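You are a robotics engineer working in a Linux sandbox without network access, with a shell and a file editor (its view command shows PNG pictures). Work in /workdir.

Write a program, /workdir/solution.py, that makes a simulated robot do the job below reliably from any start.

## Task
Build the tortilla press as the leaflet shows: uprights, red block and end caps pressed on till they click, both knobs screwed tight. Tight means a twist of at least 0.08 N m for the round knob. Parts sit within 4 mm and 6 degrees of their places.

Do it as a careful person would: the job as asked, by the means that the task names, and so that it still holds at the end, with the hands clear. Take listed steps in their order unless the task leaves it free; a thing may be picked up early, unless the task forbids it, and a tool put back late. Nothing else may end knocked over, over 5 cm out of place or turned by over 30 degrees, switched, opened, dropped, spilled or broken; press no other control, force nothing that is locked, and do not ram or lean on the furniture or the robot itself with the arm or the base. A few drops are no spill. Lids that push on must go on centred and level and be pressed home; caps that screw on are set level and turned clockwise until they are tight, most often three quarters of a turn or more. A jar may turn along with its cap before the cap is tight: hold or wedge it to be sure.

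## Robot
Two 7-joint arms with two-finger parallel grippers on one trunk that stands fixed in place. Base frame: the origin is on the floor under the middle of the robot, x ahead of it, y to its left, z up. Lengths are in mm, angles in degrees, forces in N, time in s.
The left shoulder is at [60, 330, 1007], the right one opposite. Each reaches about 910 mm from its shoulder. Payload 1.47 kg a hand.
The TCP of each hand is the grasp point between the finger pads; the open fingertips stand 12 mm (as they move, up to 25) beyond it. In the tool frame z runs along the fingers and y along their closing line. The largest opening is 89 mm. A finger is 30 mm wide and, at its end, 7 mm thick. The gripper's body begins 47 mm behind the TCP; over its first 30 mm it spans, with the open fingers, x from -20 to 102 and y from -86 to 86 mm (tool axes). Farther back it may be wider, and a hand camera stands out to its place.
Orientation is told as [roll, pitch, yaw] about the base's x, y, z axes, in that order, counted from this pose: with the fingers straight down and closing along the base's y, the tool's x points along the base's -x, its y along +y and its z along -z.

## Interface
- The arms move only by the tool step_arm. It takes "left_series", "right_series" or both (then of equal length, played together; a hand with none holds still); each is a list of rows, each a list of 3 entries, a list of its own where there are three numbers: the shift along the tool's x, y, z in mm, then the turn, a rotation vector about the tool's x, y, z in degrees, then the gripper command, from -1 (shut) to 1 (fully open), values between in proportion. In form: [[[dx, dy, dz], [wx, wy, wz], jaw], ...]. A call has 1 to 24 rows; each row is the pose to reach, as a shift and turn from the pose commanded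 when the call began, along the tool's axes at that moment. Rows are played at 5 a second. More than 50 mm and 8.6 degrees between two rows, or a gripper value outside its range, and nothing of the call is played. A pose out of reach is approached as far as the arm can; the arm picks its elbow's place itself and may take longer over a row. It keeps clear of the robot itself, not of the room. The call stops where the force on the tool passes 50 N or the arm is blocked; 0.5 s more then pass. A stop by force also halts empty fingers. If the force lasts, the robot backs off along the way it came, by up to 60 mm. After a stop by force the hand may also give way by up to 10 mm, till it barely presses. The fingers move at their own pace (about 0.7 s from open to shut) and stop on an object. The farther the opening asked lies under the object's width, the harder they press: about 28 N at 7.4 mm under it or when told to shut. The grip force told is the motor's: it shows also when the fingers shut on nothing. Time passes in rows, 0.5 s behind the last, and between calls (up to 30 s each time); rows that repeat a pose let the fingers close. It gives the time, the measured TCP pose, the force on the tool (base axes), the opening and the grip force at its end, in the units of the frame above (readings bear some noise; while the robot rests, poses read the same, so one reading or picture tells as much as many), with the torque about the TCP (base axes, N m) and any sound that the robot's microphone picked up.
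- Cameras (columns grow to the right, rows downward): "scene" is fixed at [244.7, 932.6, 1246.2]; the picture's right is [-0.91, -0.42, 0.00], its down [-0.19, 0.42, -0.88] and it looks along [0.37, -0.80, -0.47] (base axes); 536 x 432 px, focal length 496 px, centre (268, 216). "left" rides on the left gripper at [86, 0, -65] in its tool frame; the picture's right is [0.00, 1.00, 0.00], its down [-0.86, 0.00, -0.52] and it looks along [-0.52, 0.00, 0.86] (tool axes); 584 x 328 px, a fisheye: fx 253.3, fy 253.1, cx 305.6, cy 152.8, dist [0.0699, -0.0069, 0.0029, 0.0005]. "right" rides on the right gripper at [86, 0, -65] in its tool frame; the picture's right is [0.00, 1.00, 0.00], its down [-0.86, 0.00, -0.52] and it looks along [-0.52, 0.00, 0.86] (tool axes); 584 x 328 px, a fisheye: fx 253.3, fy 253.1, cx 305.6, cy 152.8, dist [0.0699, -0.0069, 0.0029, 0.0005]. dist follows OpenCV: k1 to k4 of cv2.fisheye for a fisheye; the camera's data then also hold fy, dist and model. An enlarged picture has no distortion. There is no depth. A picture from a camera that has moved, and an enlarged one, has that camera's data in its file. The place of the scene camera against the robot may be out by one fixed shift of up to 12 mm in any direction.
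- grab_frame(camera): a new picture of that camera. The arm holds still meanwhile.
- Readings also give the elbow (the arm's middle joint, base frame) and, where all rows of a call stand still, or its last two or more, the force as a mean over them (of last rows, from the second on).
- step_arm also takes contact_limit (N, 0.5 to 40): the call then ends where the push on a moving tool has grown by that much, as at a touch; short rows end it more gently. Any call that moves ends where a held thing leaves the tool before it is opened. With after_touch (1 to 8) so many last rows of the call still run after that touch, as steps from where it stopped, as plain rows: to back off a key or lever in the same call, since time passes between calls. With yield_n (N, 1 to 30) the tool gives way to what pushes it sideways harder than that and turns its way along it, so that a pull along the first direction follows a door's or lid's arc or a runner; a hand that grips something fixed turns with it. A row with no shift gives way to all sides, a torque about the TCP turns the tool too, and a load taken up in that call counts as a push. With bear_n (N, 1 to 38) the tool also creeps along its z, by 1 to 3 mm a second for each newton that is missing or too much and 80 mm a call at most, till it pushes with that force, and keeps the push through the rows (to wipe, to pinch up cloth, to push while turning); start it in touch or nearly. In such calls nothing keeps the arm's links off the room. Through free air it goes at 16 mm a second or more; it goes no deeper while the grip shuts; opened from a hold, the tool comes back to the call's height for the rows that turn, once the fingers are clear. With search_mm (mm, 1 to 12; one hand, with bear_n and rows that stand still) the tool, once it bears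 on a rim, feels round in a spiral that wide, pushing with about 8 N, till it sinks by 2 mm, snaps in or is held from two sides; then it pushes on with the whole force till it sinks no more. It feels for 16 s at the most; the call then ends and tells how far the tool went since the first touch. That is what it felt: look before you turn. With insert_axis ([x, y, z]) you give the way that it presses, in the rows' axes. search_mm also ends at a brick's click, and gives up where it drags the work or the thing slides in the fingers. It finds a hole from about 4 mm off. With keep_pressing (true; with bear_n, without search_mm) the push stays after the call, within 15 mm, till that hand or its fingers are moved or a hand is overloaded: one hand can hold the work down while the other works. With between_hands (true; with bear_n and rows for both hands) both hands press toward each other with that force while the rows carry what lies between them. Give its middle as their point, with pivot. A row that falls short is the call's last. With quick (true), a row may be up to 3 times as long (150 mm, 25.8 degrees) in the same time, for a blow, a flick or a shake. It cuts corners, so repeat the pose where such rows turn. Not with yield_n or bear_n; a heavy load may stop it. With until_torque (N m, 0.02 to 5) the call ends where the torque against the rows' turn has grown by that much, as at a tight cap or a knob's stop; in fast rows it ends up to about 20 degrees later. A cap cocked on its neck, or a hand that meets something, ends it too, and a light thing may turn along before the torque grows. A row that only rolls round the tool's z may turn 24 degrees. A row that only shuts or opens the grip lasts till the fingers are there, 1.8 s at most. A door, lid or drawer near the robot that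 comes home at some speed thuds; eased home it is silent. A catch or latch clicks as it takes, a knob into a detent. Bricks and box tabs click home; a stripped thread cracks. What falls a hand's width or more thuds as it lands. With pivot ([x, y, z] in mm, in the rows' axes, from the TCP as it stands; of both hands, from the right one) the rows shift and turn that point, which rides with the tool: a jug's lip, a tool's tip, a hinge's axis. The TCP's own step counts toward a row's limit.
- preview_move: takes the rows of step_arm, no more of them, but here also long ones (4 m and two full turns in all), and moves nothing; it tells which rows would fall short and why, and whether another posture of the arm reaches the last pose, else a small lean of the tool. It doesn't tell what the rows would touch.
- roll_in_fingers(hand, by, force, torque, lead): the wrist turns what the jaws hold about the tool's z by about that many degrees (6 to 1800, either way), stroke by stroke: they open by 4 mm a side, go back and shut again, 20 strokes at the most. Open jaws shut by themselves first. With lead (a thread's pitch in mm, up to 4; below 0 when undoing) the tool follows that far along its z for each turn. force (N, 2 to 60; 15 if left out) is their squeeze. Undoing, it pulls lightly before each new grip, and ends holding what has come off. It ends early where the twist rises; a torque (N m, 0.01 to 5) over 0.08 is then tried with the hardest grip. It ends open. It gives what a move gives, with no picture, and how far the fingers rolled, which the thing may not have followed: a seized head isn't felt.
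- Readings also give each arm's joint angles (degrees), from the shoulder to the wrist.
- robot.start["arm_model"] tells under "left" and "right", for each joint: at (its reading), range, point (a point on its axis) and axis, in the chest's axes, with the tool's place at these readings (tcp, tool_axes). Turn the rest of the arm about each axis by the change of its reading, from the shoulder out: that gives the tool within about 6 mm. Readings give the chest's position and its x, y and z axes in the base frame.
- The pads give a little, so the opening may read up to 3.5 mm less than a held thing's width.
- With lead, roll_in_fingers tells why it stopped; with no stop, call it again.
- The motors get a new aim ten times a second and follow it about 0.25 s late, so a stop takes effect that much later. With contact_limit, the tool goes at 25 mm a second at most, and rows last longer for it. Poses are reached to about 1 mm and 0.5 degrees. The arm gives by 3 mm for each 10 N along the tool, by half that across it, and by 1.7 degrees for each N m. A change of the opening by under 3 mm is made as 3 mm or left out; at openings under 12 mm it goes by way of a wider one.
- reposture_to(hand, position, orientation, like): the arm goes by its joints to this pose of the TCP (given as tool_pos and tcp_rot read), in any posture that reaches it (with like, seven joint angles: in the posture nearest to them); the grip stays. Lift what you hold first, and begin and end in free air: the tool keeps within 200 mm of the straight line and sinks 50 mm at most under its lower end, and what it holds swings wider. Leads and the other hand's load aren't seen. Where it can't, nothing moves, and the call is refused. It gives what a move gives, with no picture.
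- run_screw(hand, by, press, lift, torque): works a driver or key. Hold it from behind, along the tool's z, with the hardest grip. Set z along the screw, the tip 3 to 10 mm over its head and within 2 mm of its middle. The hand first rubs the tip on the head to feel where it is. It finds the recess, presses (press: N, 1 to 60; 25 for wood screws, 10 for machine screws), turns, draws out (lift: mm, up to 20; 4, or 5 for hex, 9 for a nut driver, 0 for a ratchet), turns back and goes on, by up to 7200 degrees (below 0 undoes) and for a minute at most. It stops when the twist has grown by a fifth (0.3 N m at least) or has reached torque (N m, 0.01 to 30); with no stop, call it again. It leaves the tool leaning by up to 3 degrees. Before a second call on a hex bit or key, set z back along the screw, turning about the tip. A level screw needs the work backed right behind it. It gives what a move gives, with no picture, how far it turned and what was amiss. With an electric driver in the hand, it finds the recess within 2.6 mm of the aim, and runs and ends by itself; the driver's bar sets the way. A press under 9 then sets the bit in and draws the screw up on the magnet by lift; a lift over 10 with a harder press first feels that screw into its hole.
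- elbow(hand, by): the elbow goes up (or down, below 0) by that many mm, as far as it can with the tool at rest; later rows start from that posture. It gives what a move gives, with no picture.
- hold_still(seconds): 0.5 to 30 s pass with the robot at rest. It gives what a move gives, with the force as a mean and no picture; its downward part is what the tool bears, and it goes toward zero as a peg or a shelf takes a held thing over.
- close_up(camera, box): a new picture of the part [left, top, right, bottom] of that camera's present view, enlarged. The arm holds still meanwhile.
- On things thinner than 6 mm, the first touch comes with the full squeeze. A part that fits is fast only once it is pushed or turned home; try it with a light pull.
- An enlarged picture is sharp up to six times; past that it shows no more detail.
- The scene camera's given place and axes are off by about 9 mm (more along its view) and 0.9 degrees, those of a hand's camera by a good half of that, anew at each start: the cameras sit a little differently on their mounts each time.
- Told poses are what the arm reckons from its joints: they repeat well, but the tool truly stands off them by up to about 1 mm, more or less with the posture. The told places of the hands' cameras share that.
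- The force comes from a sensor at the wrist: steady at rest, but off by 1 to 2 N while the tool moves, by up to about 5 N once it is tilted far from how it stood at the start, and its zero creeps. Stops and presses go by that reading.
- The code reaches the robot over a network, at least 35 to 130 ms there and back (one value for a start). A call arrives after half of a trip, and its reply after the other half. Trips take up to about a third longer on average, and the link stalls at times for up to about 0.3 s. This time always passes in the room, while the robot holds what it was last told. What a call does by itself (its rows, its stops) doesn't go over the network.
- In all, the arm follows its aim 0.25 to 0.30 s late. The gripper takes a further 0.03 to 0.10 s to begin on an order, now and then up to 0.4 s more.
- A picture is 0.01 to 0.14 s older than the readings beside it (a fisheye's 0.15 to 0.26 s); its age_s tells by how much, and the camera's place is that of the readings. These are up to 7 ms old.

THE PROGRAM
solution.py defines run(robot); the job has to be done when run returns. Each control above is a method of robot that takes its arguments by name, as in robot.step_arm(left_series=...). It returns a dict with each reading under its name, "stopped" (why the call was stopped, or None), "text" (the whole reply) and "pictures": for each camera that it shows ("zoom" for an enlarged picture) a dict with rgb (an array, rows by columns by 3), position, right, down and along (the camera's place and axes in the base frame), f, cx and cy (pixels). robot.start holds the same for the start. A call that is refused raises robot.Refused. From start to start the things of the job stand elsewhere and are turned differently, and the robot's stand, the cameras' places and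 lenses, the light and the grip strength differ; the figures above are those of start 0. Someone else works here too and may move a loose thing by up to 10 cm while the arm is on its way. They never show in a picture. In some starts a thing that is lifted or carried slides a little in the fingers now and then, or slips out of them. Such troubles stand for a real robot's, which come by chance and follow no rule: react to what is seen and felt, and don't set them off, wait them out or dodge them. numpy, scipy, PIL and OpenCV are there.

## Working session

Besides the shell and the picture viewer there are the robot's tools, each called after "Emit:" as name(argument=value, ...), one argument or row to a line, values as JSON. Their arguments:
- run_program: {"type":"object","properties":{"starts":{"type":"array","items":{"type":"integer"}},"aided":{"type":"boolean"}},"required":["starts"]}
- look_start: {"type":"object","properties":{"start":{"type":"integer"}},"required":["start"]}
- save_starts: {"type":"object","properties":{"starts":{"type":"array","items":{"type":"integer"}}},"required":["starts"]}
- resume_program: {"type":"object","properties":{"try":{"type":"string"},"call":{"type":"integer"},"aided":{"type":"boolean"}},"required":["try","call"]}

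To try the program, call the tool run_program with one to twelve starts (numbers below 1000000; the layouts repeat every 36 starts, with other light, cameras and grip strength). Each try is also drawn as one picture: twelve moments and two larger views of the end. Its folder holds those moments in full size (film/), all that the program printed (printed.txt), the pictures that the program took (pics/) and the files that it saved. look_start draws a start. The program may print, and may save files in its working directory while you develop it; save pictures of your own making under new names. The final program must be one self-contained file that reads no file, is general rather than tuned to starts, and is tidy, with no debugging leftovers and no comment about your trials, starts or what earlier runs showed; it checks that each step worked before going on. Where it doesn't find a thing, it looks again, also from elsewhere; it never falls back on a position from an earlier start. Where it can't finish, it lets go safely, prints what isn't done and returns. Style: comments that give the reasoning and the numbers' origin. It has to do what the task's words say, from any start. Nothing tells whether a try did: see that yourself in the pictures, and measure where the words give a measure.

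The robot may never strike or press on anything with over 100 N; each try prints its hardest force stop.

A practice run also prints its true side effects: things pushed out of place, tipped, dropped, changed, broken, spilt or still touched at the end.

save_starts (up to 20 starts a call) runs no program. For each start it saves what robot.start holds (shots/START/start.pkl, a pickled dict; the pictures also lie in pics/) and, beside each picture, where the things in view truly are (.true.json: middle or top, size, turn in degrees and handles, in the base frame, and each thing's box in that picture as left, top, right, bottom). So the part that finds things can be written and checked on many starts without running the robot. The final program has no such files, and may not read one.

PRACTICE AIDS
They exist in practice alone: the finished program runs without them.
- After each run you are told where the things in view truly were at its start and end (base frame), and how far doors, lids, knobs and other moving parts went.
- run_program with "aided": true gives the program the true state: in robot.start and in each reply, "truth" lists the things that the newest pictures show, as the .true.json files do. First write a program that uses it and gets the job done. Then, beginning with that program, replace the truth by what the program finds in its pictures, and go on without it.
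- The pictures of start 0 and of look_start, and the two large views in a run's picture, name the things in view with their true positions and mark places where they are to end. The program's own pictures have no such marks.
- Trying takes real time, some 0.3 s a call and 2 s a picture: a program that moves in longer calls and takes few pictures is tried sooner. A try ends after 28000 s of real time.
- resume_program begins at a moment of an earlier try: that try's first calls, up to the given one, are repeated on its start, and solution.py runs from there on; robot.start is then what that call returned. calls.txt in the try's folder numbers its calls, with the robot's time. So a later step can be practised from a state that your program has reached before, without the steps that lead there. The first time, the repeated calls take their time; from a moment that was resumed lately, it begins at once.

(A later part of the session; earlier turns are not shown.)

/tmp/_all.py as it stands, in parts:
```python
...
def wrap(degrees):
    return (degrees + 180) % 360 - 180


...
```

Emit:
run_program(
  starts=[12,16,17,19,20,22,51,45],
)

```text
start 12: the program ran to its end; ended at 2242 s after 1214 calls; force stops 0; side effects: none; picture: runs/036_start12/film.png
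truly, at the start (base frame, mm): press base middle [606.0, 17.0, 757.0], turned -177.0 degrees; press plate middle [665.0, 443.0, 769.0], turned 172.0 degrees; press lever middle [551.0, -462.0, 768.0], turned 89.0 degrees; long pin middle [587.0, -246.0, 760.0], turned -89.0 degrees; short pin middle [580.0, -300.0, 760.0], turned -89.0 degrees; short cheek middle [542.0, 246.0, 759.0], turned -112.0 degrees; short cheek middle [416.0, 381.0, 756.0], turned 0.0 degrees; tall post middle [668.0, -305.0, 759.0], turned -171.0 degrees; tall post middle [818.0, -300.0, 749.0], turned -17.0 degrees; pressure block middle [680.0, 248.0, 769.0], turned 0.0 degrees; red end cap middle [462.0, -247.0, 760.0], turned -89.0 degrees; red end cap middle [462.0, -301.0, 760.0], turned -89.0 degrees; round knob middle [452.0, 247.0, 766.0], turned -46.0 degrees; round knob middle [498.0, 318.0, 766.0], turned 170.0 degrees; press lever board middle [579.0, -334.0, 750.0], turned -89.0 degrees; press plate board middle [590.0, 335.0, 750.0], turned -90.0 degrees
truly, at the end (base frame, mm): press base middle [559.0, -18.0, 757.0], turned -90.0 degrees; press plate middle [559.0, 3.0, 793.0], turned -91.0 degrees; press lever middle [560.0, -12.0, 851.0], turned -90.0 degrees; long pin middle [557.0, 86.0, 800.0], turned -91.0 degrees; short pin middle [555.0, -124.0, 845.0], turned -90.0 degrees; short cheek middle [592.0, 87.0, 786.0], turned 90.0 degrees; short cheek middle [528.0, 87.0, 786.0], turned 89.0 degrees; tall post middle [583.0, -123.0, 808.0], turned 89.0 degrees; tall post middle [533.0, -123.0, 808.0], turned 90.0 degrees; pressure block middle [559.0, -5.0, 816.0], turned -92.0 degrees; red end cap middle [610.0, 85.0, 800.0], turned -91.0 degrees; red end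 cap middle [601.0, -124.0, 845.0], turned -90.0 degrees; round knob middle [504.0, -64.0, 806.0], turned -171.0 degrees; round knob middle [561.0, 97.0, 874.0], turned 171.0 degrees; press lever board middle [579.0, -334.0, 750.0], turned -89.0 degrees; press plate board middle [590.0, 335.0, 750.0], turned -90.0 degrees
The press is built.

start 16: the program ran to its end; ended at 2641 s after 1525 calls; force stops 0; side effects: none; picture: runs/036_start16/film.png
truly, at the start (base frame, mm): press base middle [608.0, 51.0, 757.0], turned 83.0 degrees; press plate middle [666.0, 428.0, 769.0], turned -4.0 degrees; press lever middle [481.0, -415.0, 768.0], turned -75.0 degrees; long pin middle [603.0, -202.0, 760.0], turned -93.0 degrees; short pin middle [594.0, -256.0, 760.0], turned -93.0 degrees; short cheek middle [469.0, 505.0, 759.0], turned -103.0 degrees; short cheek middle [418.0, 449.0, 757.0], turned -18.0 degrees; tall post middle [783.0, -331.0, 756.0], turned 56.0 degrees; tall post middle [805.0, -216.0, 755.0], turned 64.0 degrees; pressure block middle [565.0, 295.0, 766.0], turned 176.0 degrees; red end cap middle [478.0, -196.0, 760.0], turned -93.0 degrees; red end cap middle [476.0, -250.0, 760.0], turned -93.0 degrees; round knob middle [513.0, 375.0, 766.0], turned 37.0 degrees; round knob middle [516.0, 459.0, 766.0], turned -99.0 degrees; press lever board middle [590.0, -290.0, 750.0], turned -93.0 degrees; press plate board middle [590.0, 385.0, 750.0], turned -90.0 degrees
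truly, at the end (base frame, mm): press base middle [573.0, 23.0, 757.0], turned -85.0 degrees; press plate middle [572.0, 44.0, 793.0], turned -85.0 degrees; press lever middle [573.0, 29.0, 851.0], turned -85.0 degrees; long pin middle [562.0, 127.0, 800.0], turned -85.0 degrees; short pin middle [579.0, -83.0, 845.0], turned -85.0 degrees; short cheek middle [532.0, 125.0, 786.0], turned 94.0 degrees; short cheek middle [596.0, 130.0, 786.0], turned 95.0 degrees; tall post middle [606.0, -80.0, 808.0], turned 95.0 degrees; tall post middle [556.0, -84.0, 808.0], turned 95.0 degrees; pressure block middle [573.0, 36.0, 816.0], turned 95.0 degrees; red end cap middle [614.0, 131.0, 800.0], turned -85.0 degrees; red end cap middle [625.0, -79.0, 845.0], turned -85.0 degrees; round knob middle [564.0, 138.0, 874.0], turned 34.0 degrees; round knob middle [525.0, -28.0, 806.0], turned 111.0 degrees; press plate board middle [590.0, 385.0, 750.0], turned -90.0 degrees; press lever board middle [590.0, -290.0, 750.0], turned -93.0 degrees
the second post: the post slipped out of the fingers
the lever: the lever does not go between the uprights
the lever: the lever does not sit in the fingers as it should
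the lever: the lever does not go between the uprights
The press is built.

start 17: the program ran to its end; ended at 2268 s after 1245 calls; force stops 0; side effects: none; picture: runs/036_start17/film.png
truly, at the start (base frame, mm): press base middle [586.0, 51.0, 757.0], turned -108.0 degrees; press plate middle [677.0, 457.0, 769.0], turned 99.0 degrees; press lever middle [593.0, -353.0, 768.0], turned 25.0 degrees; long pin middle [549.0, -197.0, 760.0], turned -90.0 degrees; short pin middle [542.0, -251.0, 760.0], turned -90.0 degrees; short cheek middle [510.0, 391.0, 759.0], turned 68.0 degrees; short cheek middle [449.0, 519.0, 756.0], turned 74.0 degrees; tall post middle [767.0, -260.0, 749.0], turned -23.0 degrees; tall post middle [661.0, -138.0, 754.0], turned 99.0 degrees; pressure block middle [630.0, 298.0, 769.0], turned 0.0 degrees; red end cap middle [424.0, -197.0, 760.0], turned -90.0 degrees; red end cap middle [424.0, -251.0, 760.0], turned -90.0 degrees; round knob middle [419.0, 329.0, 766.0], turned -53.0 degrees; round knob middle [482.0, 311.0, 766.0], turned 35.0 degrees; press plate board middle [540.0, 385.0, 750.0], turned -90.0 degrees; cork rest middle [630.0, 298.0, 758.0], turned -90.0 degrees
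truly, at the end (base frame, mm): press base middle [554.0, 68.0, 757.0], turned -91.0 degrees; press plate middle [555.0, 93.0, 793.0], turned -92.0 degrees; press lever middle [554.0, 76.0, 851.0], turned -91.0 degrees; long pin middle [554.0, 174.0, 800.0], turned -91.0 degrees; short pin middle [548.0, -36.0, 845.0], turned -92.0 degrees; short cheek middle [524.0, 174.0, 786.0], turned 89.0 degrees; short cheek middle [588.0, 173.0, 786.0], turned 88.0 degrees; tall post middle [576.0, -37.0, 808.0], turned 89.0 degrees; tall post middle [526.0, -36.0, 808.0], turned 89.0 degrees; pressure block middle [555.0, 85.0, 816.0], turned 89.0 degrees; red end cap middle [594.0, -38.0, 845.0], turned -92.0 degrees; red end cap middle [607.0, 173.0, 800.0], turned -91.0 degrees; round knob middle [557.0, 185.0, 874.0], turned -50.0 degrees; round knob middle [500.0, 27.0, 806.0], turned 130.0 degrees; press plate board middle [540.0, 385.0, 750.0], turned -90.0 degrees; press lever board middle [540.0, -285.0, 750.0], turned -90.0 degrees
The press is built.

start 19: the program ran to its end; ended at 2765 s after 1563 calls; force stops 0; side effects: none; picture: runs/036_start19/film.png
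truly, at the start (base frame, mm): press base middle [503.0, -25.0, 757.0], turned -49.0 degrees; press plate middle [532.0, 315.0, 769.0], turned 0.0 degrees; press lever middle [524.0, -479.0, 768.0], turned -142.0 degrees; long pin middle [499.0, -297.0, 760.0], turned -90.0 degrees; short pin middle [492.0, -351.0, 760.0], turned -90.0 degrees; short cheek middle [522.0, 430.0, 755.0], turned -160.0 degrees; short cheek middle [317.0, 305.0, 756.0], turned 179.0 degrees; tall post middle [697.0, -379.0, 749.0], turned 160.0 degrees; tall post middle [666.0, -327.0, 756.0], turned 168.0 degrees; pressure block middle [580.0, 198.0, 769.0], turned 0.0 degrees; red end cap middle [374.0, -297.0, 760.0], turned -90.0 degrees; red end cap middle [374.0, -351.0, 760.0], turned -90.0 degrees; round knob middle [357.0, 220.0, 766.0], turned 56.0 degrees; round knob middle [470.0, 197.0, 766.0], turned 90.0 degrees; press plate board middle [490.0, 285.0, 750.0], turned -90.0 degrees; cork rest middle [580.0, 198.0, 758.0], turned -90.0 degrees
truly, at the end (base frame, mm): press base middle [536.0, -19.0, 757.0], turned -88.0 degrees; press plate middle [537.0, 1.0, 793.0], turned -88.0 degrees; press lever middle [536.0, -13.0, 851.0], turned -88.0 degrees; long pin middle [530.0, 85.0, 800.0], turned -88.0 degrees; short pin middle [537.0, -125.0, 845.0], turned -88.0 degrees; short cheek middle [565.0, 87.0, 786.0], turned 92.0 degrees; short cheek middle [501.0, 85.0, 786.0], turned 92.0 degrees; tall post middle [565.0, -124.0, 808.0], turned 92.0 degrees; tall post middle [515.0, -125.0, 808.0], turned 92.0 degrees; pressure block middle [537.0, -6.0, 816.0], turned 91.0 degrees; red end cap middle [583.0, -124.0, 845.0], turned -88.0 degrees; red end cap middle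 [583.0, 86.0, 800.0], turned -88.0 degrees; round knob middle [531.0, 96.0, 874.0], turned 144.0 degrees; round knob middle [486.0, -68.0, 806.0], turned -22.0 degrees; press lever board middle [490.0, -385.0, 750.0], turned -90.0 degrees; press plate board middle [490.0, 285.0, 750.0], turned -90.0 degrees
the lever's knob: the knob slipped out of the fingers
the lever's knob: the knob slipped out of the fingers
The press is built.

start 20: the program ran to its end; ended at 2622 s after 1440 calls; force stops 1, the hardest at 50 N; side effects: none; picture: runs/036_start20/film.png
truly, at the start (base frame, mm): press base middle [574.0, -27.0, 757.0], turned 88.0 degrees; press plate middle [603.0, 409.0, 769.0], turned 12.0 degrees; press lever middle [551.0, -500.0, 768.0], turned 50.0 degrees; long pin middle [597.0, -299.0, 760.0], turned -90.0 degrees; short pin middle [590.0, -353.0, 760.0], turned -90.0 degrees; short cheek middle [453.0, 431.0, 754.0], turned -63.0 degrees; short cheek middle [417.0, 282.0, 756.0], turned -1.0 degrees; tall post middle [791.0, -332.0, 749.0], turned 19.0 degrees; tall post middle [713.0, -225.0, 749.0], turned -109.0 degrees; pressure block middle [680.0, 198.0, 769.0], turned 0.0 degrees; red end cap middle [472.0, -298.0, 760.0], turned -90.0 degrees; red end cap middle [472.0, -352.0, 760.0], turned -90.0 degrees; round knob middle [501.0, 269.0, 766.0], turned -103.0 degrees; round knob middle [684.0, 281.0, 766.0], turned -14.0 degrees; press lever board middle [588.0, -387.0, 750.0], turned -90.0 degrees; press plate board middle [590.0, 285.0, 750.0], turned -90.0 degrees
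truly, at the end (base frame, mm): press base middle [571.0, -21.0, 757.0], turned -83.0 degrees; press plate middle [569.0, 3.0, 793.0], turned -83.0 degrees; press lever middle [569.0, -13.0, 851.0], turned -83.0 degrees; long pin middle [556.0, 84.0, 800.0], turned -83.0 degrees; short pin middle [581.0, -125.0, 845.0], turned -83.0 degrees; short cheek middle [590.0, 87.0, 786.0], turned 97.0 degrees; short cheek middle [526.0, 80.0, 786.0], turned 97.0 degrees; tall post middle [558.0, -128.0, 808.0], turned 97.0 degrees; tall post middle [608.0, -122.0, 808.0], turned 97.0 degrees; pressure block middle [569.0, -4.0, 816.0], turned -84.0 degrees; red end cap middle [608.0, 90.0, 800.0], turned -83.0 degrees; red end cap middle [627.0, -119.0, 845.0], turned -83.0 degrees; round knob middle [555.0, 96.0, 874.0], turned -104.0 degrees; round knob middle [524.0, -70.0, 806.0], turned 76.0 degrees; press lever board middle [588.0, -387.0, 750.0], turned -90.0 degrees; press plate board middle [590.0, 285.0, 750.0], turned -90.0 degrees
the second cheek: the left hand finds no way to its place
The press is built.

start 22: the program ran to its end; ended at 2202 s after 1206 calls; force stops 0; side effects: none; picture: runs/036_start22/film.png
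truly, at the start (base frame, mm): press base middle [576.0, -122.0, 757.0], turned 162.0 degrees; press plate middle [626.0, 318.0, 769.0], turned -158.0 degrees; press lever middle [528.0, -568.0, 768.0], turned -68.0 degrees; long pin middle [590.0, -350.0, 760.0], turned -87.0 degrees; short pin middle [585.0, -404.0, 760.0], turned -87.0 degrees; short cheek middle [462.0, 364.0, 757.0], turned 108.0 degrees; short cheek middle [433.0, 198.0, 759.0], turned -175.0 degrees; tall post middle [793.0, -423.0, 755.0], turned 49.0 degrees; tall post middle [736.0, -471.0, 759.0], turned -77.0 degrees; pressure block middle [761.0, 165.0, 756.0], turned -157.0 degrees; red end cap middle [465.0, -355.0, 760.0], turned -87.0 degrees; red end cap middle [468.0, -409.0, 760.0], turned -87.0 degrees; round knob middle [564.0, 156.0, 766.0], turned -161.0 degrees; round knob middle [439.0, 141.0, 766.0], turned 174.0 degrees; press plate board middle [590.0, 235.0, 750.0], turned -90.0 degrees; cork rest middle [680.0, 148.0, 758.0], turned -90.0 degrees
truly, at the end (base frame, mm): press base middle [576.0, -67.0, 757.0], turned -97.0 degrees; press plate middle [578.0, -46.0, 793.0], turned -98.0 degrees; press lever middle [576.0, -62.0, 851.0], turned -97.0 degrees; long pin middle [587.0, 37.0, 800.0], turned -97.0 degrees; short pin middle [560.0, -172.0, 845.0], turned -97.0 degrees; short cheek middle [621.0, 33.0, 786.0], turned 83.0 degrees; short cheek middle [557.0, 41.0, 786.0], turned 83.0 degrees; tall post middle [538.0, -168.0, 808.0], turned 83.0 degrees; tall post middle [587.0, -175.0, 808.0], turned 83.0 degrees; pressure block middle [577.0, -53.0, 816.0], turned 81.0 degrees; red end cap middle [605.0, -178.0, 845.0], turned -97.0 degrees; red end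 cap middle [639.0, 31.0, 800.0], turned -97.0 degrees; round knob middle [517.0, -105.0, 806.0], turned -68.0 degrees; round knob middle [590.0, 47.0, 874.0], turned 170.0 degrees; press lever board middle [585.0, -438.0, 750.0], turned -87.0 degrees; press plate board middle [590.0, 235.0, 750.0], turned -90.0 degrees
The press is built.

start 51: the program ran to its end; ended at 2648 s after 1468 calls; force stops 0; side effects: none; picture: runs/036_start51/film.png
truly, at the start (base frame, mm): press base middle [668.0, 83.0, 757.0], turned 6.0 degrees; press plate middle [682.0, 415.0, 769.0], turned 0.0 degrees; press lever middle [710.0, -425.0, 767.0], turned 59.0 degrees; long pin middle [644.0, -195.0, 760.0], turned -89.0 degrees; short pin middle [637.0, -249.0, 760.0], turned -89.0 degrees; short cheek middle [480.0, 331.0, 759.0], turned -167.0 degrees; short cheek middle [467.0, 465.0, 757.0], turned -25.0 degrees; tall post middle [841.0, -270.0, 755.0], turned -76.0 degrees; tall post middle [670.0, -141.0, 755.0], turned 82.0 degrees; pressure block middle [650.0, 291.0, 766.0], turned -170.0 degrees; red end cap middle [519.0, -197.0, 760.0], turned -89.0 degrees; red end cap middle [519.0, -251.0, 760.0], turned -89.0 degrees; round knob middle [535.0, 503.0, 766.0], turned -12.0 degrees; round knob middle [854.0, 352.0, 756.0], turned -90.0 degrees; press lever board middle [636.0, -283.0, 750.0], turned -89.0 degrees; press plate board middle [640.0, 385.0, 750.0], turned -90.0 degrees
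truly, at the end (base frame, mm): press base middle [570.0, 70.0, 757.0], turned -82.0 degrees; press plate middle [569.0, 94.0, 793.0], turned -82.0 degrees; press lever middle [570.0, 76.0, 851.0], turned -82.0 degrees; long pin middle [554.0, 174.0, 800.0], turned -82.0 degrees; short pin middle [582.0, -35.0, 845.0], turned -82.0 degrees; short cheek middle [588.0, 178.0, 786.0], turned 98.0 degrees; short cheek middle [525.0, 169.0, 786.0], turned 98.0 degrees; tall post middle [609.0, -31.0, 808.0], turned 98.0 degrees; tall post middle [560.0, -38.0, 808.0], turned 98.0 degrees; pressure block middle [570.0, 86.0, 816.0], turned -83.0 degrees; red end cap middle [628.0, -29.0, 845.0], turned -82.0 degrees; red end cap middle [606.0, 181.0, 800.0], turned -82.0 degrees; round knob middle [525.0, 19.0, 806.0], turned 60.0 degrees; round knob middle [555.0, 184.0, 874.0], turned -160.0 degrees; press plate board middle [640.0, 385.0, 750.0], turned -90.0 degrees; press lever board middle [636.0, -283.0, 750.0], turned -89.0 degrees
the lever: the lever does not go between the uprights
the long pin's cap: the left arm cannot get to its place
the long pin's cap: the left arm cannot get to its place
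The press is built.

start 45: the program ran to its end; ended at 2865 s after 1520 calls; force stops 0; side effects: none; picture: runs/036_start45/film.png
truly, at the start (base frame, mm): press base middle [642.0, 4.0, 757.0], turned -125.0 degrees; press plate middle [682.0, 365.0, 769.0], turned 0.0 degrees; press lever middle [658.0, -470.0, 768.0], turned 113.0 degrees; long pin middle [659.0, -252.0, 760.0], turned -92.0 degrees; short pin middle [650.0, -305.0, 760.0], turned -92.0 degrees; short cheek middle [469.0, 461.0, 756.0], turned 124.0 degrees; short cheek middle [559.0, 349.0, 759.0], turned 179.0 degrees; tall post middle [847.0, -273.0, 749.0], turned 12.0 degrees; tall post middle [834.0, -393.0, 754.0], turned 171.0 degrees; pressure block middle [615.0, 480.0, 756.0], turned -28.0 degrees; red end cap middle [534.0, -247.0, 760.0], turned -92.0 degrees; red end cap middle [532.0, -301.0, 760.0], turned -92.0 degrees; round knob middle [800.0, 255.0, 766.0], turned 170.0 degrees; round knob middle [604.0, 247.0, 766.0], turned -162.0 degrees; press plate board middle [640.0, 335.0, 750.0], turned -90.0 degrees; cork rest middle [730.0, 248.0, 758.0], turned -90.0 degrees
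truly, at the end (base frame, mm): press base middle [560.0, -20.0, 757.0], turned -90.0 degrees; press plate middle [560.0, 3.0, 793.0], turned -91.0 degrees; press lever middle [561.0, -13.0, 851.0], turned -90.0 degrees; long pin middle [558.0, 85.0, 800.0], turned -91.0 degrees; short pin middle [558.0, -125.0, 845.0], turned -90.0 degrees; short cheek middle [593.0, 85.0, 786.0], turned 90.0 degrees; short cheek middle [529.0, 85.0, 786.0], turned 90.0 degrees; tall post middle [585.0, -125.0, 808.0], turned 90.0 degrees; tall post middle [535.0, -125.0, 808.0], turned 90.0 degrees; pressure block middle [560.0, -5.0, 816.0], turned -91.0 degrees; red end cap middle [604.0, -125.0, 845.0], turned -90.0 degrees; red end cap middle [611.0, 84.0, 800.0], turned -91.0 degrees; round knob middle [562.0, 97.0, 874.0], turned 170.0 degrees; round knob middle [506.0, -64.0, 806.0], turned 66.0 degrees; press lever board middle [635.0, -339.0, 750.0], turned -92.0 degrees; press plate board middle [640.0, 335.0, 750.0], turned -90.0 degrees
solution.py:2518: UserWarning: Gimbal lock detected. Setting third angle to zero since it is not possible to uniquely determine all angles.
  arm = holding[0] if holding else self.take(shape, Goal(press @ seat, press[:3, :3] @ way, lean_limit, tip))
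The press is built.
```

```bash
cd /workdir
cat > dev/ends.py <<'E'
"""stdin: one line a start: START then 14 x (x y z yaw) in the order of the reply (base plate lever lpin spin cheek cheek post post block cap cap knob knob)"""
import sys, numpy as np
N = dict(plate=[(-22.5,0,19)], lever=[(-7.5,0,76.7)], lpin=[(-105,-2,26.5)], spin=[(105,-2,71.2)], cheek=[(-105,32,12),(-105,-32,12)], post=[(105,25,34),(105,-25,34)],
         block=[(-15,0,41.5)], cap=[(-105,50,26.5),(105,43,71.2)], knob=[(45,-53,30.5),(-117.5,0,100.2)])
order = "plate lever lpin spin cheek cheek post post block cap cap knob knob".split()
for line in sys.stdin:
    if not line.strip(): continue
    v = np.array(line.replace(",", " ").split(), float); s, v = int(v[0]), v[1:].reshape(14, 4)
    yaw = v[0, 3] + np.mean((v[5:9, 3] - v[0, 3] + 90) % 180 - 90) * 0.8
    c, n = np.cos(np.radians(yaw)), np.sin(np.radians(yaw)); out = []
    for name, (x, y, z, a) in zip(order, v[1:]):
        d = np.array([x, y, z]) - v[0, :3]; p = np.array([c*d[0] + n*d[1], -n*d[0] + c*d[1], d[2] - 17])
        e = min((p - q for q in N[name]), key=np.linalg.norm); period = 360 if name in ("plate", "lever") else 180
        out.append((np.linalg.norm(e), name, e.round(1).tolist(), 0 if name == "knob" else abs((a - yaw + period/2) % period - period/2)))
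    out.sort(reverse=True)
    print(s, "worst:", "; ".join(f"{n} {d:.1f} {e}" for d, n, e, _ in out[:3]), f"| worst angle {max(o[3] for o in out):.1f}")
E
python3 dev/ends.py <<'E'
12 559 -18 757 -90 559 3 793 -91 560 -12 851 -90 557 86 800 -91 555 -124 845 -90 592 87 786 90 528 87 786 89 583 -123 808 89 533 -123 808 90 559 -5 816 -92 610 85 800 -91 601 -124 845 -90 504 -64 806 0 561 97 874 0
16 573 23 757 -85 572 44 793 -85 573 29 851 -85 562 127 800 -85 579 -83 845 -85 532 125 786 94 596 130 786 95 606 -80 808 95 556 -84 808 95 573 36 816 95 614 131 800 -85 625 -79 845 -85 564 138 874 0 525 -28 806 0
17 554 68 757 -91 555 93 793 -92 554 76 851 -91 554 174 800 -91 548 -36 845 -92 524 174 786 89 588 173 786 88 576 -37 808 89 526 -36 808 89 555 85 816 89 594 -38 845 -92 607 173 800 -91 557 185 874 0 500 27 806 0
19 536 -19 757 -88 537 1 793 -88 536 -13 851 -88 530 85 800 -88 537 -125 845 -88 565 87 786 92 501 85 786 92 565 -124 808 92 515 -125 808 92 537 -6 816 91 583 -124 845 -88 583 86 800 -88 531 96 874 0 486 -68 806 0
20 571 -21 757 -83 569 3 793 -83 569 -13 851 -83 556 84 800 -83 581 -125 845 -83 590 87 786 97 526 80 786 97 558 -128 808 97 608 -122 808 97 569 -4 816 -84 608 90 800 -83 627 -119 845 -83 555 96 874 0 524 -70 806 0
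22 576 -67 757 -97 578 -46 793 -98 576 -62 851 -97 587 37 800 -97 560 -172 845 -97 621 33 786 83 557 41 786 83 538 -168 808 83 587 -175 808 83 577 -53 816 81 605 -178 845 -97 639 31 800 -97 517 -105 806 0 590 47 874 0
51 570 70 757 -82 569 94 793 -82 570 76 851 -82 554 174 800 -82 582 -35 845 -82 588 178 786 98 525 169 786 98 609 -31 808 98 560 -38 808 98 570 86 816 -83 628 -29 845 -82 606 181 800 -82 525 19 806 0 555 184 874 0
45 560 -20 757 -90 560 3 793 -91 561 -13 851 -90 558 85 800 -91 558 -125 845 -90 593 85 786 90 529 85 786 90 585 -125 808 90 535 -125 808 90 560 -5 816 -91 604 -125 845 -90 611 84 800 -91 562 97 874 0 506 -64 806 0
E
f=runs/036_start20/calls_log.txt; n=$(grep -n -m1 "stops so far" $f | cut -d: -f1); sed -n "$((n-3)),$((n+1))p" $f | cut -c1-400
```

```text
12 worst: knob 2.8 [2.5, 1.2, -0.2]; knob 2.6 [1.4, -1.7, 1.5]; block 2.1 [2.0, -0.1, 0.5] | worst angle 1.6
16 worst: knob 2.5 [1.8, 0.9, 1.5]; block 2.4 [2.0, 1.1, 0.5]; knob 2.3 [2.2, 0.7, -0.2] | worst angle 0.8
17 worst: knob 3.2 [-2.9, -0.1, 1.5]; plate 2.6 [-2.5, 0.5, 0.0]; block 2.2 [-2.0, 0.6, 0.5] | worst angle 0.8
19 worst: plate 3.1 [2.5, 1.7, 0.0]; knob 3.0 [2.2, 1.3, 1.5]; knob 2.6 [2.4, -1.0, -0.2] | worst angle 1.0
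20 worst: knob 2.6 [-2.1, 0.4, 1.5]; block 2.2 [-2.1, 0.1, 0.5]; plate 1.8 [-1.6, 0.9, 0.0] | worst angle 1.0
22 worst: knob 2.7 [2.6, 0.0, -0.2]; lever 2.6 [2.5, -0.6, 0.3]; cap 1.8 [1.6, -0.7, -0.2] | worst angle 2.0
51 worst: plate 2.7 [-1.4, 2.3, 0.0]; knob 2.7 [2.5, 1.0, -0.2]; block 2.4 [-0.8, 2.2, 0.5] | worst angle 1.0
45 worst: knob 2.1 [0.5, 2.0, -0.2]; knob 2.1 [-1.0, -1.0, 1.5]; cap 1.5 [1.0, 1.0, -0.5] | worst angle 1.0
#478 t=780.6 preview_move {'left_series': 24} || left hand would fall short: row 1, 15, 16, 17, 18, 19, 20, 21, 22, 23, 24 (row 1: joint 7 at its end (1 is at the shoulder); short by 18.0 mm and 0.0 degrees; another posture of the arm reaches the last pose)
#479 t=780.6 preview_move {'left_series': 19} || left hand would fall short: row 1, 2, 3, 4, 5, 6, 7, 8, 9, 10, 11, 12, 13, 14, 15, 16, 17, 18, 19 (row 1: joint 7 at its end (1 is at the shoulder); short by 18.0 mm and 0.0 degrees; another posture of the arm reaches the last pose)
#480 t=782.5 step_arm {'left_series': 4} l p=[471.7, 78.6, 857.2] r=[-0.5, -44.6, 6.2] F=[-2.9, 0.1, 0.4] M=[-0.07, -0.31, -0.07] o=0.0 g=22.7 q=[131, 71, -80, 141, 89, 25, 176] || left hand out of reach, approached as far as the arm can: row 1 (row 1: joint 7 at its end (1 is at the shoulder); short by 21.0 mm and 0.0 degrees)
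#481 t=784.2 reposture_to {'hand': 'left', 'position': [516.91, 82.7, 979.88], 'orientation': [0.09, -0.05, 96.22], 'like': [28.25, 15.44, 0.17, 113.37, -0.04, 51.31, -55.34]} l p=[489.2, 88.4, 835.3] r=[21.1, -36.0, -22.5] F=[-4.0, 0.1, 2.8] M=[-0.07, -0.39, -0.08] o=0.0 g=23.0 q=[122, 62, -75, 138, 78, 19, 157] || stops so far: 1, the hardest at 50 N | stopped (left hand): the force on the tool 
#482 t=784.2 preview_move {'left_series': 24} || left hand would fall short: row 16, 17, 18, 19, 20, 21, 22, 23, 24 (row 16: the arm would meet the robot's body; short by 1.0 mm and 165.0 degrees; another posture of the arm reaches the last pose)
```

```bash
cd /workdir; c() { sed 's/np.float64//g; s/\([0-9]\.[0-9]\)[0-9]*/\1/g; s/  */ /g' | cut -c1-150; }; echo == 16; awk '/checkpoint.*the block/,/checkpoint.*the lever t/' runs/036_start16/log.txt | grep -v "unwind\|^search\|advance \(34\|31\).*False" | c | head -70; for s in 12 16 17 19 20 22 51 45; do echo "$s: $(grep "stud off" runs/036_start$s/log.txt | tail -2 | c | tr '\n' ' ') $(grep "measure" runs/036_start$s/log.txt | tail -2 | c | tr '\n' ' ')"; done
```

```text
== 16
== checkpoint 829 the block t = 1283.1 MB 370 cpu 235 12:18
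plan lever right 1.4 [482.1 -415.1 785][-179.9 -4.1 105.1] 46.0 True
 flat 0.7 0.8 [1.1 -4.1 1.6 3.9 0.3 0.2]
 pick fit 0.8 [-1.1 -0.6 1.7 0 -0.8 0]
 grip 30.0 30 [0.3 -0.1 0 -0.2 0.2 0]
TROUBLE the lever slipped out of the fingers
inspect lever 2 0.8 [480.7 -412.7 761.7][0 3.9 -74.6] (45.3 0.7)
plan lever right 2.1 [487.9 -438.7 780.8][180 18.9 -74.6] 46.0 True
 flat 0.7 0.8 [1.6 -3.3 0.6 4.3 -1.7 -0.1]
 pick fit 0.8 [-0.3 0.2 0.7 0.7 -2.7 -0.3]
 grip 30.3 30 [0.5 0.1 0 0 0 0]
== checkpoint 871 taken lever t = 1336.1 MB 370 cpu 243 12:19
 watch 0.6 [627.1 82.8 978.3][180 30 75] [0.6 0.4 0.5 0.8 2.8 0.3]
 slid 0.3 0.3 [0 4.8 -4.5 0.8 0 1.3]
 compare [1.2 -1.9 -2.6 -0.5 0.8 -0.3] 0.4 host [-0.6 -0.9 0.9 0.1 0.1 0] 0.7
 slid 0.3 0.6 [-0.2 -5.9 2.3 -11.7 -1 -0.3]
 compare [5.8 1 -2 -0.4 10.1 0] 0.4 host [-1 -0.9 1.1 -0.1 0 0] 0.8
 slid 0.3 0.4 [0 -1.1 0.5 -12.3 -1.3 0.1]
 compare [2 -0.2 0.7 0.3 10.9 0.4] 0.5 host [-0.9 -0.2 0.7 0.1 0.1 0.1] 0.7
 slid 0.3 0.4 [-0.3 6.5 3.5 -16.4 -2.1 0]
 compare [-5 -1.7 5 0.6 16.1 0.5] 0.5 host [0.4 -0.1 -2 -0.2 0.5 -0.4] 0.7
 advance 28 [0.4 0 29.3] [0.1 -0.2 0.1] [-0.3 -0.2 -0.3] True
 advance 31 [0.1 -0.4 33.4] [0.2 0.1 -0.2] [0.7 0.1 1.4] True
 advance 31 [0.6 0.5 32.3] [0.2 -0.2 0.4] [0.6 -0.6 1.1] True
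 advance 34 [-1.1 -1.2 35.2] [-0.2 0.3 -0.4] [0.4 0.2 0.8] True
 ease ([3.2 0.2 2.3])
 ease ([3.2 0 2.1])
 ease ([1.4 -0.2 1.4])
TROUBLE the lever the lever does not go between the uprights
 press [0.7 -0.2 1.1 0.1 0 0] 0.7 1
== checkpoint 927 taken lever t = 1403.3 MB 370 cpu 248 12:21
 watch 0.6 [497.8 65.4 979.4][180 30 120] [0.3 0.3 0.4 0.6 1.2 0.8]
 slid 0.4 0.7 [-0.9 6.8 2.8 -3.4 -0.6 0.4]
 compare [-5.8 0.4 1.9 -0.6 3.2 -0.4] 0.5 host [-2.5 -0.2 0 0 0 0.5] 0.6
 slid 0.4 0.5 [-0.9 6 5.8 -8.6 -1.2 -0.2]
 compare [2.7 -0.8 1.9 0.3 2.3 0.6] 0.3 host [-3 0 0.2 0 0 0.5] 0.6
TROUBLE the lever the lever does not sit in the fingers as it should
 press [-0.3 -0.4 0.3 0 0 0] 0.7 1
== checkpoint 952 taken lever t = 1439.4 MB 370 cpu 251 12:23
 watch 0.6 [464.6 -51.5 1060.2][180 30 165] [0.3 0.3 0.4 0.6 1.2 0.8]
 slid 0.2 0.5 [0.5 -2.6 2.4 -6.6 -0.5 -0.4]
 compare [3.2 -0.3 0.8 -0.2 6.2 0] 0.4 host [-0.7 0.2 -0.9 0 0.1 -0.4] 0.6
 slid 0.4 0.6 [-0.1 3.7 0 -8.6 -1 -0.1]
 compare [-0.2 -0.5 4.4 -0.1 8.2 0.8] 0.4 host [-1.1 -0.5 0.1 -0.1 0.2 -0.4] 0.6
 slid 0.3 0.6 [0.1 -0.4 0.8 -8.7 -1 -0.1]
 compare [2 -0.3 1.6 0.5 8 0.4] 0.4 host [-1.3 0.3 -0.2 -0.1 0.2 -0.3] 0.6
 slid 0.3 0.7 [0 1.5 1.6 -8.3 -1.1 0.1]
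 compare [0.7 -0.3 3.3 -0.1 8.5 0.5] 0.3 host [-1 0.1 -0.2 0 0.3 -0.3] 0.6
 advance 28 [-0.4 -0.2 29.4] [-0.1 -0.1 0.3] [-0.7 0.2 1.5] True
 advance 31 [0.4 -0.2 32.3] [0.1 -0.5 -0.2] [1 -0.2 2.3] True
 advance 31 [0.5 1 32.4] [0.2 0.2 0] [1.2 0.3 0] True
 advance 31 [-0.7 -1.1 34.7] [-0.2 -0.2 -0.1] [-0.3 0.7 0.9] True
 ease ([3.1 0.9 1.2])
 ease ([1.2 -0.2 3])
 ease ([1.3 0.1 1.6])
TROUBLE the lever the lever does not go between the uprights
 press [0.2 0.5 -0.2 0 0 0] 0.7 1
 put down [1 -1 26.8 -0.3 0 0] [0.4 -0.1 -0.4]
inspect lever 2 0.7 [481.9 -419 762.4][0.3 3.9 -73.7] (6.6 2.7)
plan lever right 1.4 [482.3 -420.6 787][179.7 -3.9 106.3] 46.0 True
 flat 0.7 0.8 [1.9 -4.7 0 4.2 -0.9 -0.3]
 pick fit 0.8 [-0.3 0.6 -0.3 0.4 -1.8 -0.1]
 grip 30.0 30 [0 -0.2 0.1 0 0.1 -0.3]
== checkpoint 1035 taken lever t = 1550.6 MB 370 cpu 262 12:25
 watch 2.2 [420.7 11.1 1073.7][180 30 150] [2.9 2.5 1.5 1 1.7 2.5]
 slid 0.7 0.7 [0.3 0.1 1.9 0.6 0.7 0.7]
 compare [0.1 0.1 -0.3 0.7 0 -0.2] 0.7 host [-1.3 -0.4 -0.5 0.1 0 0.1] 0.7
 slid 0.7 0.7 [0.2 0.4 2.4 0.6 1.3 0.4]
 compare [-1.7 -0.1 -0.4 1.3 0.4 -0.1] 0.7 host [-1.5 -1.8 -0.5 0.1 -0.1 0.1] 0.7
 advance 28 [-0.2 -0.4 27.4] [-0.1 0.1 0.2] [0 0.2 0] False
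12:  stud off [0.7 -1.2 2.2]  stud off [1.9 1.3 0.8]   measure plate 0.7 [1.4 -0.7 2][0 -0.2 -0.7] 0.7  measure lever 0.8 [1.9 0.8 0.7][-2.3 0.1 0] 0.7 
16:  stud off [1.6 1.2 1.6]  stud off [1.7 1.1 0]   measure plate 0.6 [1.4 1 1.6][0.2 -0.2 0.3] 0.7  measure lever 0.8 [1.7 0.7 0.1][-2.1 -0.1 0] 0.7 
17:  stud off [-2 0.3 2.1]  stud off [0 0.8 -0.1]   measure plate 0.7 [-1.8 0.4 1.8][0 -0.4 -0.1] 0.6  measure lever 0.8 [0.1 0.5 0.1][-2.3 -0.1 0.1] 0.6 
19:  stud off [1.5 0.6 1.7]  stud off [1.2 -0.8 0]   measure plate 0.6 [1.6 0.6 1.6][0 -0.2 0] 0.6  measure lever 0.8 [1.2 -0.4 0.2][-2.5 -0.1 0.5] 0.6 
20:  stud off [-1.6 0.3 2]  stud off [-0.1 -1.2 0.1]   measure plate 0.7 [-1.5 0.3 1.8][0 -0.3 0] 0.7  measure lever 0.8 [-0.1 -0.7 0.3][-2.4 -0.1 0.6] 0.7 
22:  stud off [-0.1 -0.8 1.7]  stud off [1.4 -0.5 -0.5]   measure plate 0.7 [0.4 -0.5 1.4][-0.1 -0.3 -0.4] 0.7  measure lever 0.8 [1.5 -0.4 -0.2][-1.4 -0.2 0.2] 0.7 
51:  stud off [-1.4 1.4 1.4]  stud off [1.2 -0.3 0.2]   measure plate 0.7 [-1.6 1.3 1.7][0.4 -0.1 0.2] 0.7  measure lever 0.8 [1.2 -0.2 0.1][-2.4 0 0.3] 0.7 
45:  stud off [-1.1 -1.5 1.9]  stud off [0.5 1 0.3]   measure plate 0.7 [-0.4 -0.9 1.9][0.1 -0.1 -0.8] 0.7  measure lever 0.8 [0.5 0.6 0.1][-2 0.1 0] 0.7 
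```

```bash
cd /workdir; f=runs/036_start20/calls_log.txt; sed -n "455,490p" $f | sed 's/M=[^o]*o=/o=/; s/(1 is at the shoulder)//; s/another posture of the arm reaches the last pose/other/; s/would fall short//' | cut -c1-250; grep -c "out of reach" runs/03[56]_*/calls_log.txt | tr '\n' ' '; sed -n 470,482p runs/036_start20/calls.txt | cut -c1-200
```

```text
#455 t=746.0 step_arm {'left_series': 1} l p=[576.9, 243.3, 780.1] r=[0.4, 45.1, -119.2] F=[-3.3, -1.5, -0.3] o=36.0 g=28.1 q=[22, 29, 3, 118, -66, 52, 136]
#456 t=747.4 step_arm {'left_series': 4} l p=[576.7, 243.2, 825.3] r=[0.4, 45.1, -119.3] F=[-3.3, -1.7, -0.6] o=36.0 g=27.7 q=[21, 23, 4, 119, -63, 54, 131]
#457 t=747.4 preview_move {'left_series': 24} || left hand : row 18, 19, 20, 21, 22, 23, 24 (row 18: joint 7 at its end ; short by 1.0 mm and 28.0 degrees; other)
#458 t=747.4 preview_move {'left_series': 24} || every row is in reach
#459 t=754.4 step_arm {'left_series': 21} l p=[496.7, 80.6, 880.8] r=[0.6, -44.6, 5.5] F=[-2.6, -0.1, -0.1] o=36.0 g=27.7 q=[127, 69, -84, 138, 83, 26, 175]
#460 t=754.4 preview_move {'right_series': 22} || every row is in reach
#461 t=762.6 step_arm {'right_series': 22} r p=[568.3, -4.0, 904.8] r=[0.0, -14.9, 119.8] F=[0.4, 0.5, -0.3] o=88.8 g=0.0 q=[29, 29, -1, 88, 17, 64, 80]
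#462 t=763.7 hold_still {'seconds': 0.5}
#463 t=763.7 close_up {'camera': 'right', 'box': [227, 177, 395, 193]}
#464 t=763.7 close_up {'camera': 'left', 'box': [164, 91, 456, 107]}
#465 t=763.7 preview_move {'left_series': 8} || every row is in reach
#466 t=765.8 step_arm {'left_series': 5} l p=[497.2, 80.8, 835.1] r=[-0.3, -44.6, 6.8] F=[-2.9, 0.1, 0.1] o=36.0 g=28.4 q=[122, 67, -74, 136, 91, 18, 171]
#467 t=766.9 hold_still {'seconds': 0.5}
#468 t=766.9 close_up {'camera': 'right', 'box': [255, 159, 367, 175]}
#469 t=766.9 close_up {'camera': 'left', 'box': [201, 123, 422, 139]}
#470 t=766.9 preview_move {'right_series': 18} || every row is in reach
#471 t=771.8 step_arm {'right_series': 18} r p=[359.4, -470.3, 1028.6] r=[0.1, -0.2, 80.0] F=[-0.3, 0.3, -0.1] o=88.8 g=0.0 q=[3, -32, -22, 134, -12, 77, 86]
#472 t=773.2 step_arm {'left_series': 3, 'contact_limit': 8} l p=[497.3, 80.9, 833.0] r=[-0.8, -44.2, 6.6] F=[-2.7, 0.0, 0.1] o=36.0 g=27.5 q=[122, 66, -74, 136, 93, 18, 169]
#473 t=774.4 step_arm {'left_series': 3, 'contact_limit': 8} l p=[497.2, 80.6, 830.2] r=[-0.7, -44.2, 6.5] F=[-2.9, 0.1, 0.1] o=36.0 g=27.8 q=[121, 67, -73, 136, 94, 18, 169]
#474 t=776.0 step_arm {'left_series': 4, 'contact_limit': 8} l p=[496.3, 80.6, 825.6] r=[-0.5, -44.5, 6.5] F=[-2.6, 0.4, -0.5] o=36.0 g=28.1 q=[121, 67, -72, 136, 94, 18, 169]
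#475 t=778.0 step_arm {'left_series': 7, 'contact_limit': 8} l p=[496.5, 80.3, 817.9] r=[-0.5, -44.5, 6.5] F=[-2.9, 0.0, 0.1] o=36.0 g=27.9 q=[120, 68, -71, 135, 96, 17, 168]
#476 t=779.1 step_arm {'left_series': 1} l p=[496.5, 80.3, 818.0] r=[-0.5, -44.5, 6.5] F=[-2.9, 0.1, 0.3] o=46.0 g=0.0 q=[120, 68, -71, 135, 96, 17, 168]
#477 t=780.6 step_arm {'left_series': 4} l p=[471.6, 78.5, 843.6] r=[-0.6, -44.5, 6.5] F=[-2.8, -0.1, 0.3] o=46.0 g=0.0 q=[128, 65, -76, 140, 88, 17, 176]
#478 t=780.6 preview_move {'left_series': 24} || left hand : row 1, 15, 16, 17, 18, 19, 20, 21, 22, 23, 24 (row 1: joint 7 at its end ; short by 18.0 mm and 0.0 degrees; other)
#479 t=780.6 preview_move {'left_series': 19} || left hand : row 1, 2, 3, 4, 5, 6, 7, 8, 9, 10, 11, 12, 13, 14, 15, 16, 17, 18, 19 (row 1: joint 7 at its end ; short by 18.0 mm and 0.0 degrees; other)
#480 t=782.5 step_arm {'left_series': 4} l p=[471.7, 78.6, 857.2] r=[-0.5, -44.6, 6.2] F=[-2.9, 0.1, 0.4] o=0.0 g=22.7 q=[131, 71, -80, 141, 89, 25, 176] || left hand out of reach, approached as far as the arm can: row 1 (row 1: joint 7 at its end ; 
#481 t=784.2 reposture_to {'hand': 'left', 'position': [516.91, 82.7, 979.88], 'orientation': [0.09, -0.05, 96.22], 'like': [28.25, 15.44, 0.17, 113.37, -0.04, 51.31, -55.34]} l p=[489.2, 88.4, 835.3] r=[21.1, -36.0, -22.5] F=[-4.0, 0.1, 2.8] o=0.0 g
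#482 t=784.2 preview_move {'left_series': 24} || left hand : row 16, 17, 18, 19, 20, 21, 22, 23, 24 (row 16: the arm would meet the robot's body; short by 1.0 mm and 165.0 degrees; other)
#483 t=784.2 preview_move {'left_series': 21} || left hand : row 5, 6, 7, 8, 9, 10, 11, 12, 13, 14, 15, 16, 17, 18, 19, 20, 21 (row 5: the arm would meet the robot's body; short by 2.0 mm and 9.0 degrees; other)
#484 t=784.2 preview_move {'left_series': 11} || left hand : row 8, 9, 10, 11 (row 8: joint 7 at its end ; short by 14.0 mm and 6.0 degrees; other)
#485 t=784.2 preview_move {'left_series': 24} || left hand : row 14, 15, 16, 17, 18, 19, 20, 21, 22, 23, 24 (row 14: the arm would meet the robot's body; short by 3.0 mm and 174.0 degrees; other)
#486 t=785.9 step_arm {'left_series': 1} l p=[488.9, 88.7, 871.0] r=[20.9, -35.9, -22.4] F=[-2.9, -0.1, 0.1] o=0.0 g=22.2 q=[126, 62, -82, 139, 71, 23, 160] || stops so far: 1, the hardest at 50 N
#487 t=788.1 step_arm {'left_series': 4} l p=[489.8, 87.4, 978.4] r=[21.2, -35.8, -22.2] F=[-3.1, -0.2, 0.1] o=88.8 g=0.1 q=[132, 64, -102, 136, 56, 39, 165] || stops so far: 1, the hardest at 50 N
#488 t=794.6 reposture_to {'hand': 'left', 'position': [502.99, -33.43, 979.88], 'orientation': [0.0, 0.0, 15.0], 'like': [39.01, 20.21, 0.4, 91.88, -0.14, 67.91, -125.55]} l p=[502.9, -33.0, 979.6] r=[-0.1, 0.2, 15.1] F=[-0.8, 0.2, 0.0] o=88.8 g=0.1
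#489 t=794.6 preview_move {'left_series': 1} || every row is in reach
#490 t=795.6 step_arm {'left_series': 1} l p=[503.0, -34.4, 960.6] r=[0.2, -0.3, 15.1] F=[-0.8, 0.1, -0.2] o=88.8 g=0.1 q=[40, 20, 0, 92, 0, 68, -125] || stops so far: 1, the hardest at 50 N
runs/035_start1/calls_log.txt:3 runs/035_start18/calls_log.txt:4 runs/035_start2/calls_log.txt:2 runs/035_start23/calls_log.txt:0 runs/035_start3/calls_log.txt:2 runs/035_start5/calls_log.txt:2 runs/035_start6/calls_log.txt:2 runs/035_start7/calls_log.txt:1 runs/036_start12/calls_log.txt:0 runs/036_start16/calls_log.txt:1 runs/036_start17/calls_log.txt:2 runs/036_start19/calls_log.txt:2 runs/036_start20/calls_log.txt:1 runs/036_start22/calls_log.txt:0 runs/036_start45/calls_log.txt:0 runs/036_start51/calls_log.txt:4 470 767.5 s preview_move
471 771.8 s step_arm
472 773.2 s step_arm
473 774.4 s step_arm
474 776.0 s step_arm
475 778.0 s step_arm
476 779.1 s step_arm
477 780.6 s step_arm
478 780.8 s preview_move
479 780.9 s preview_move
480 782.5 s step_arm
481 784.2 s reposture_to
482 784.4 s preview_move
```

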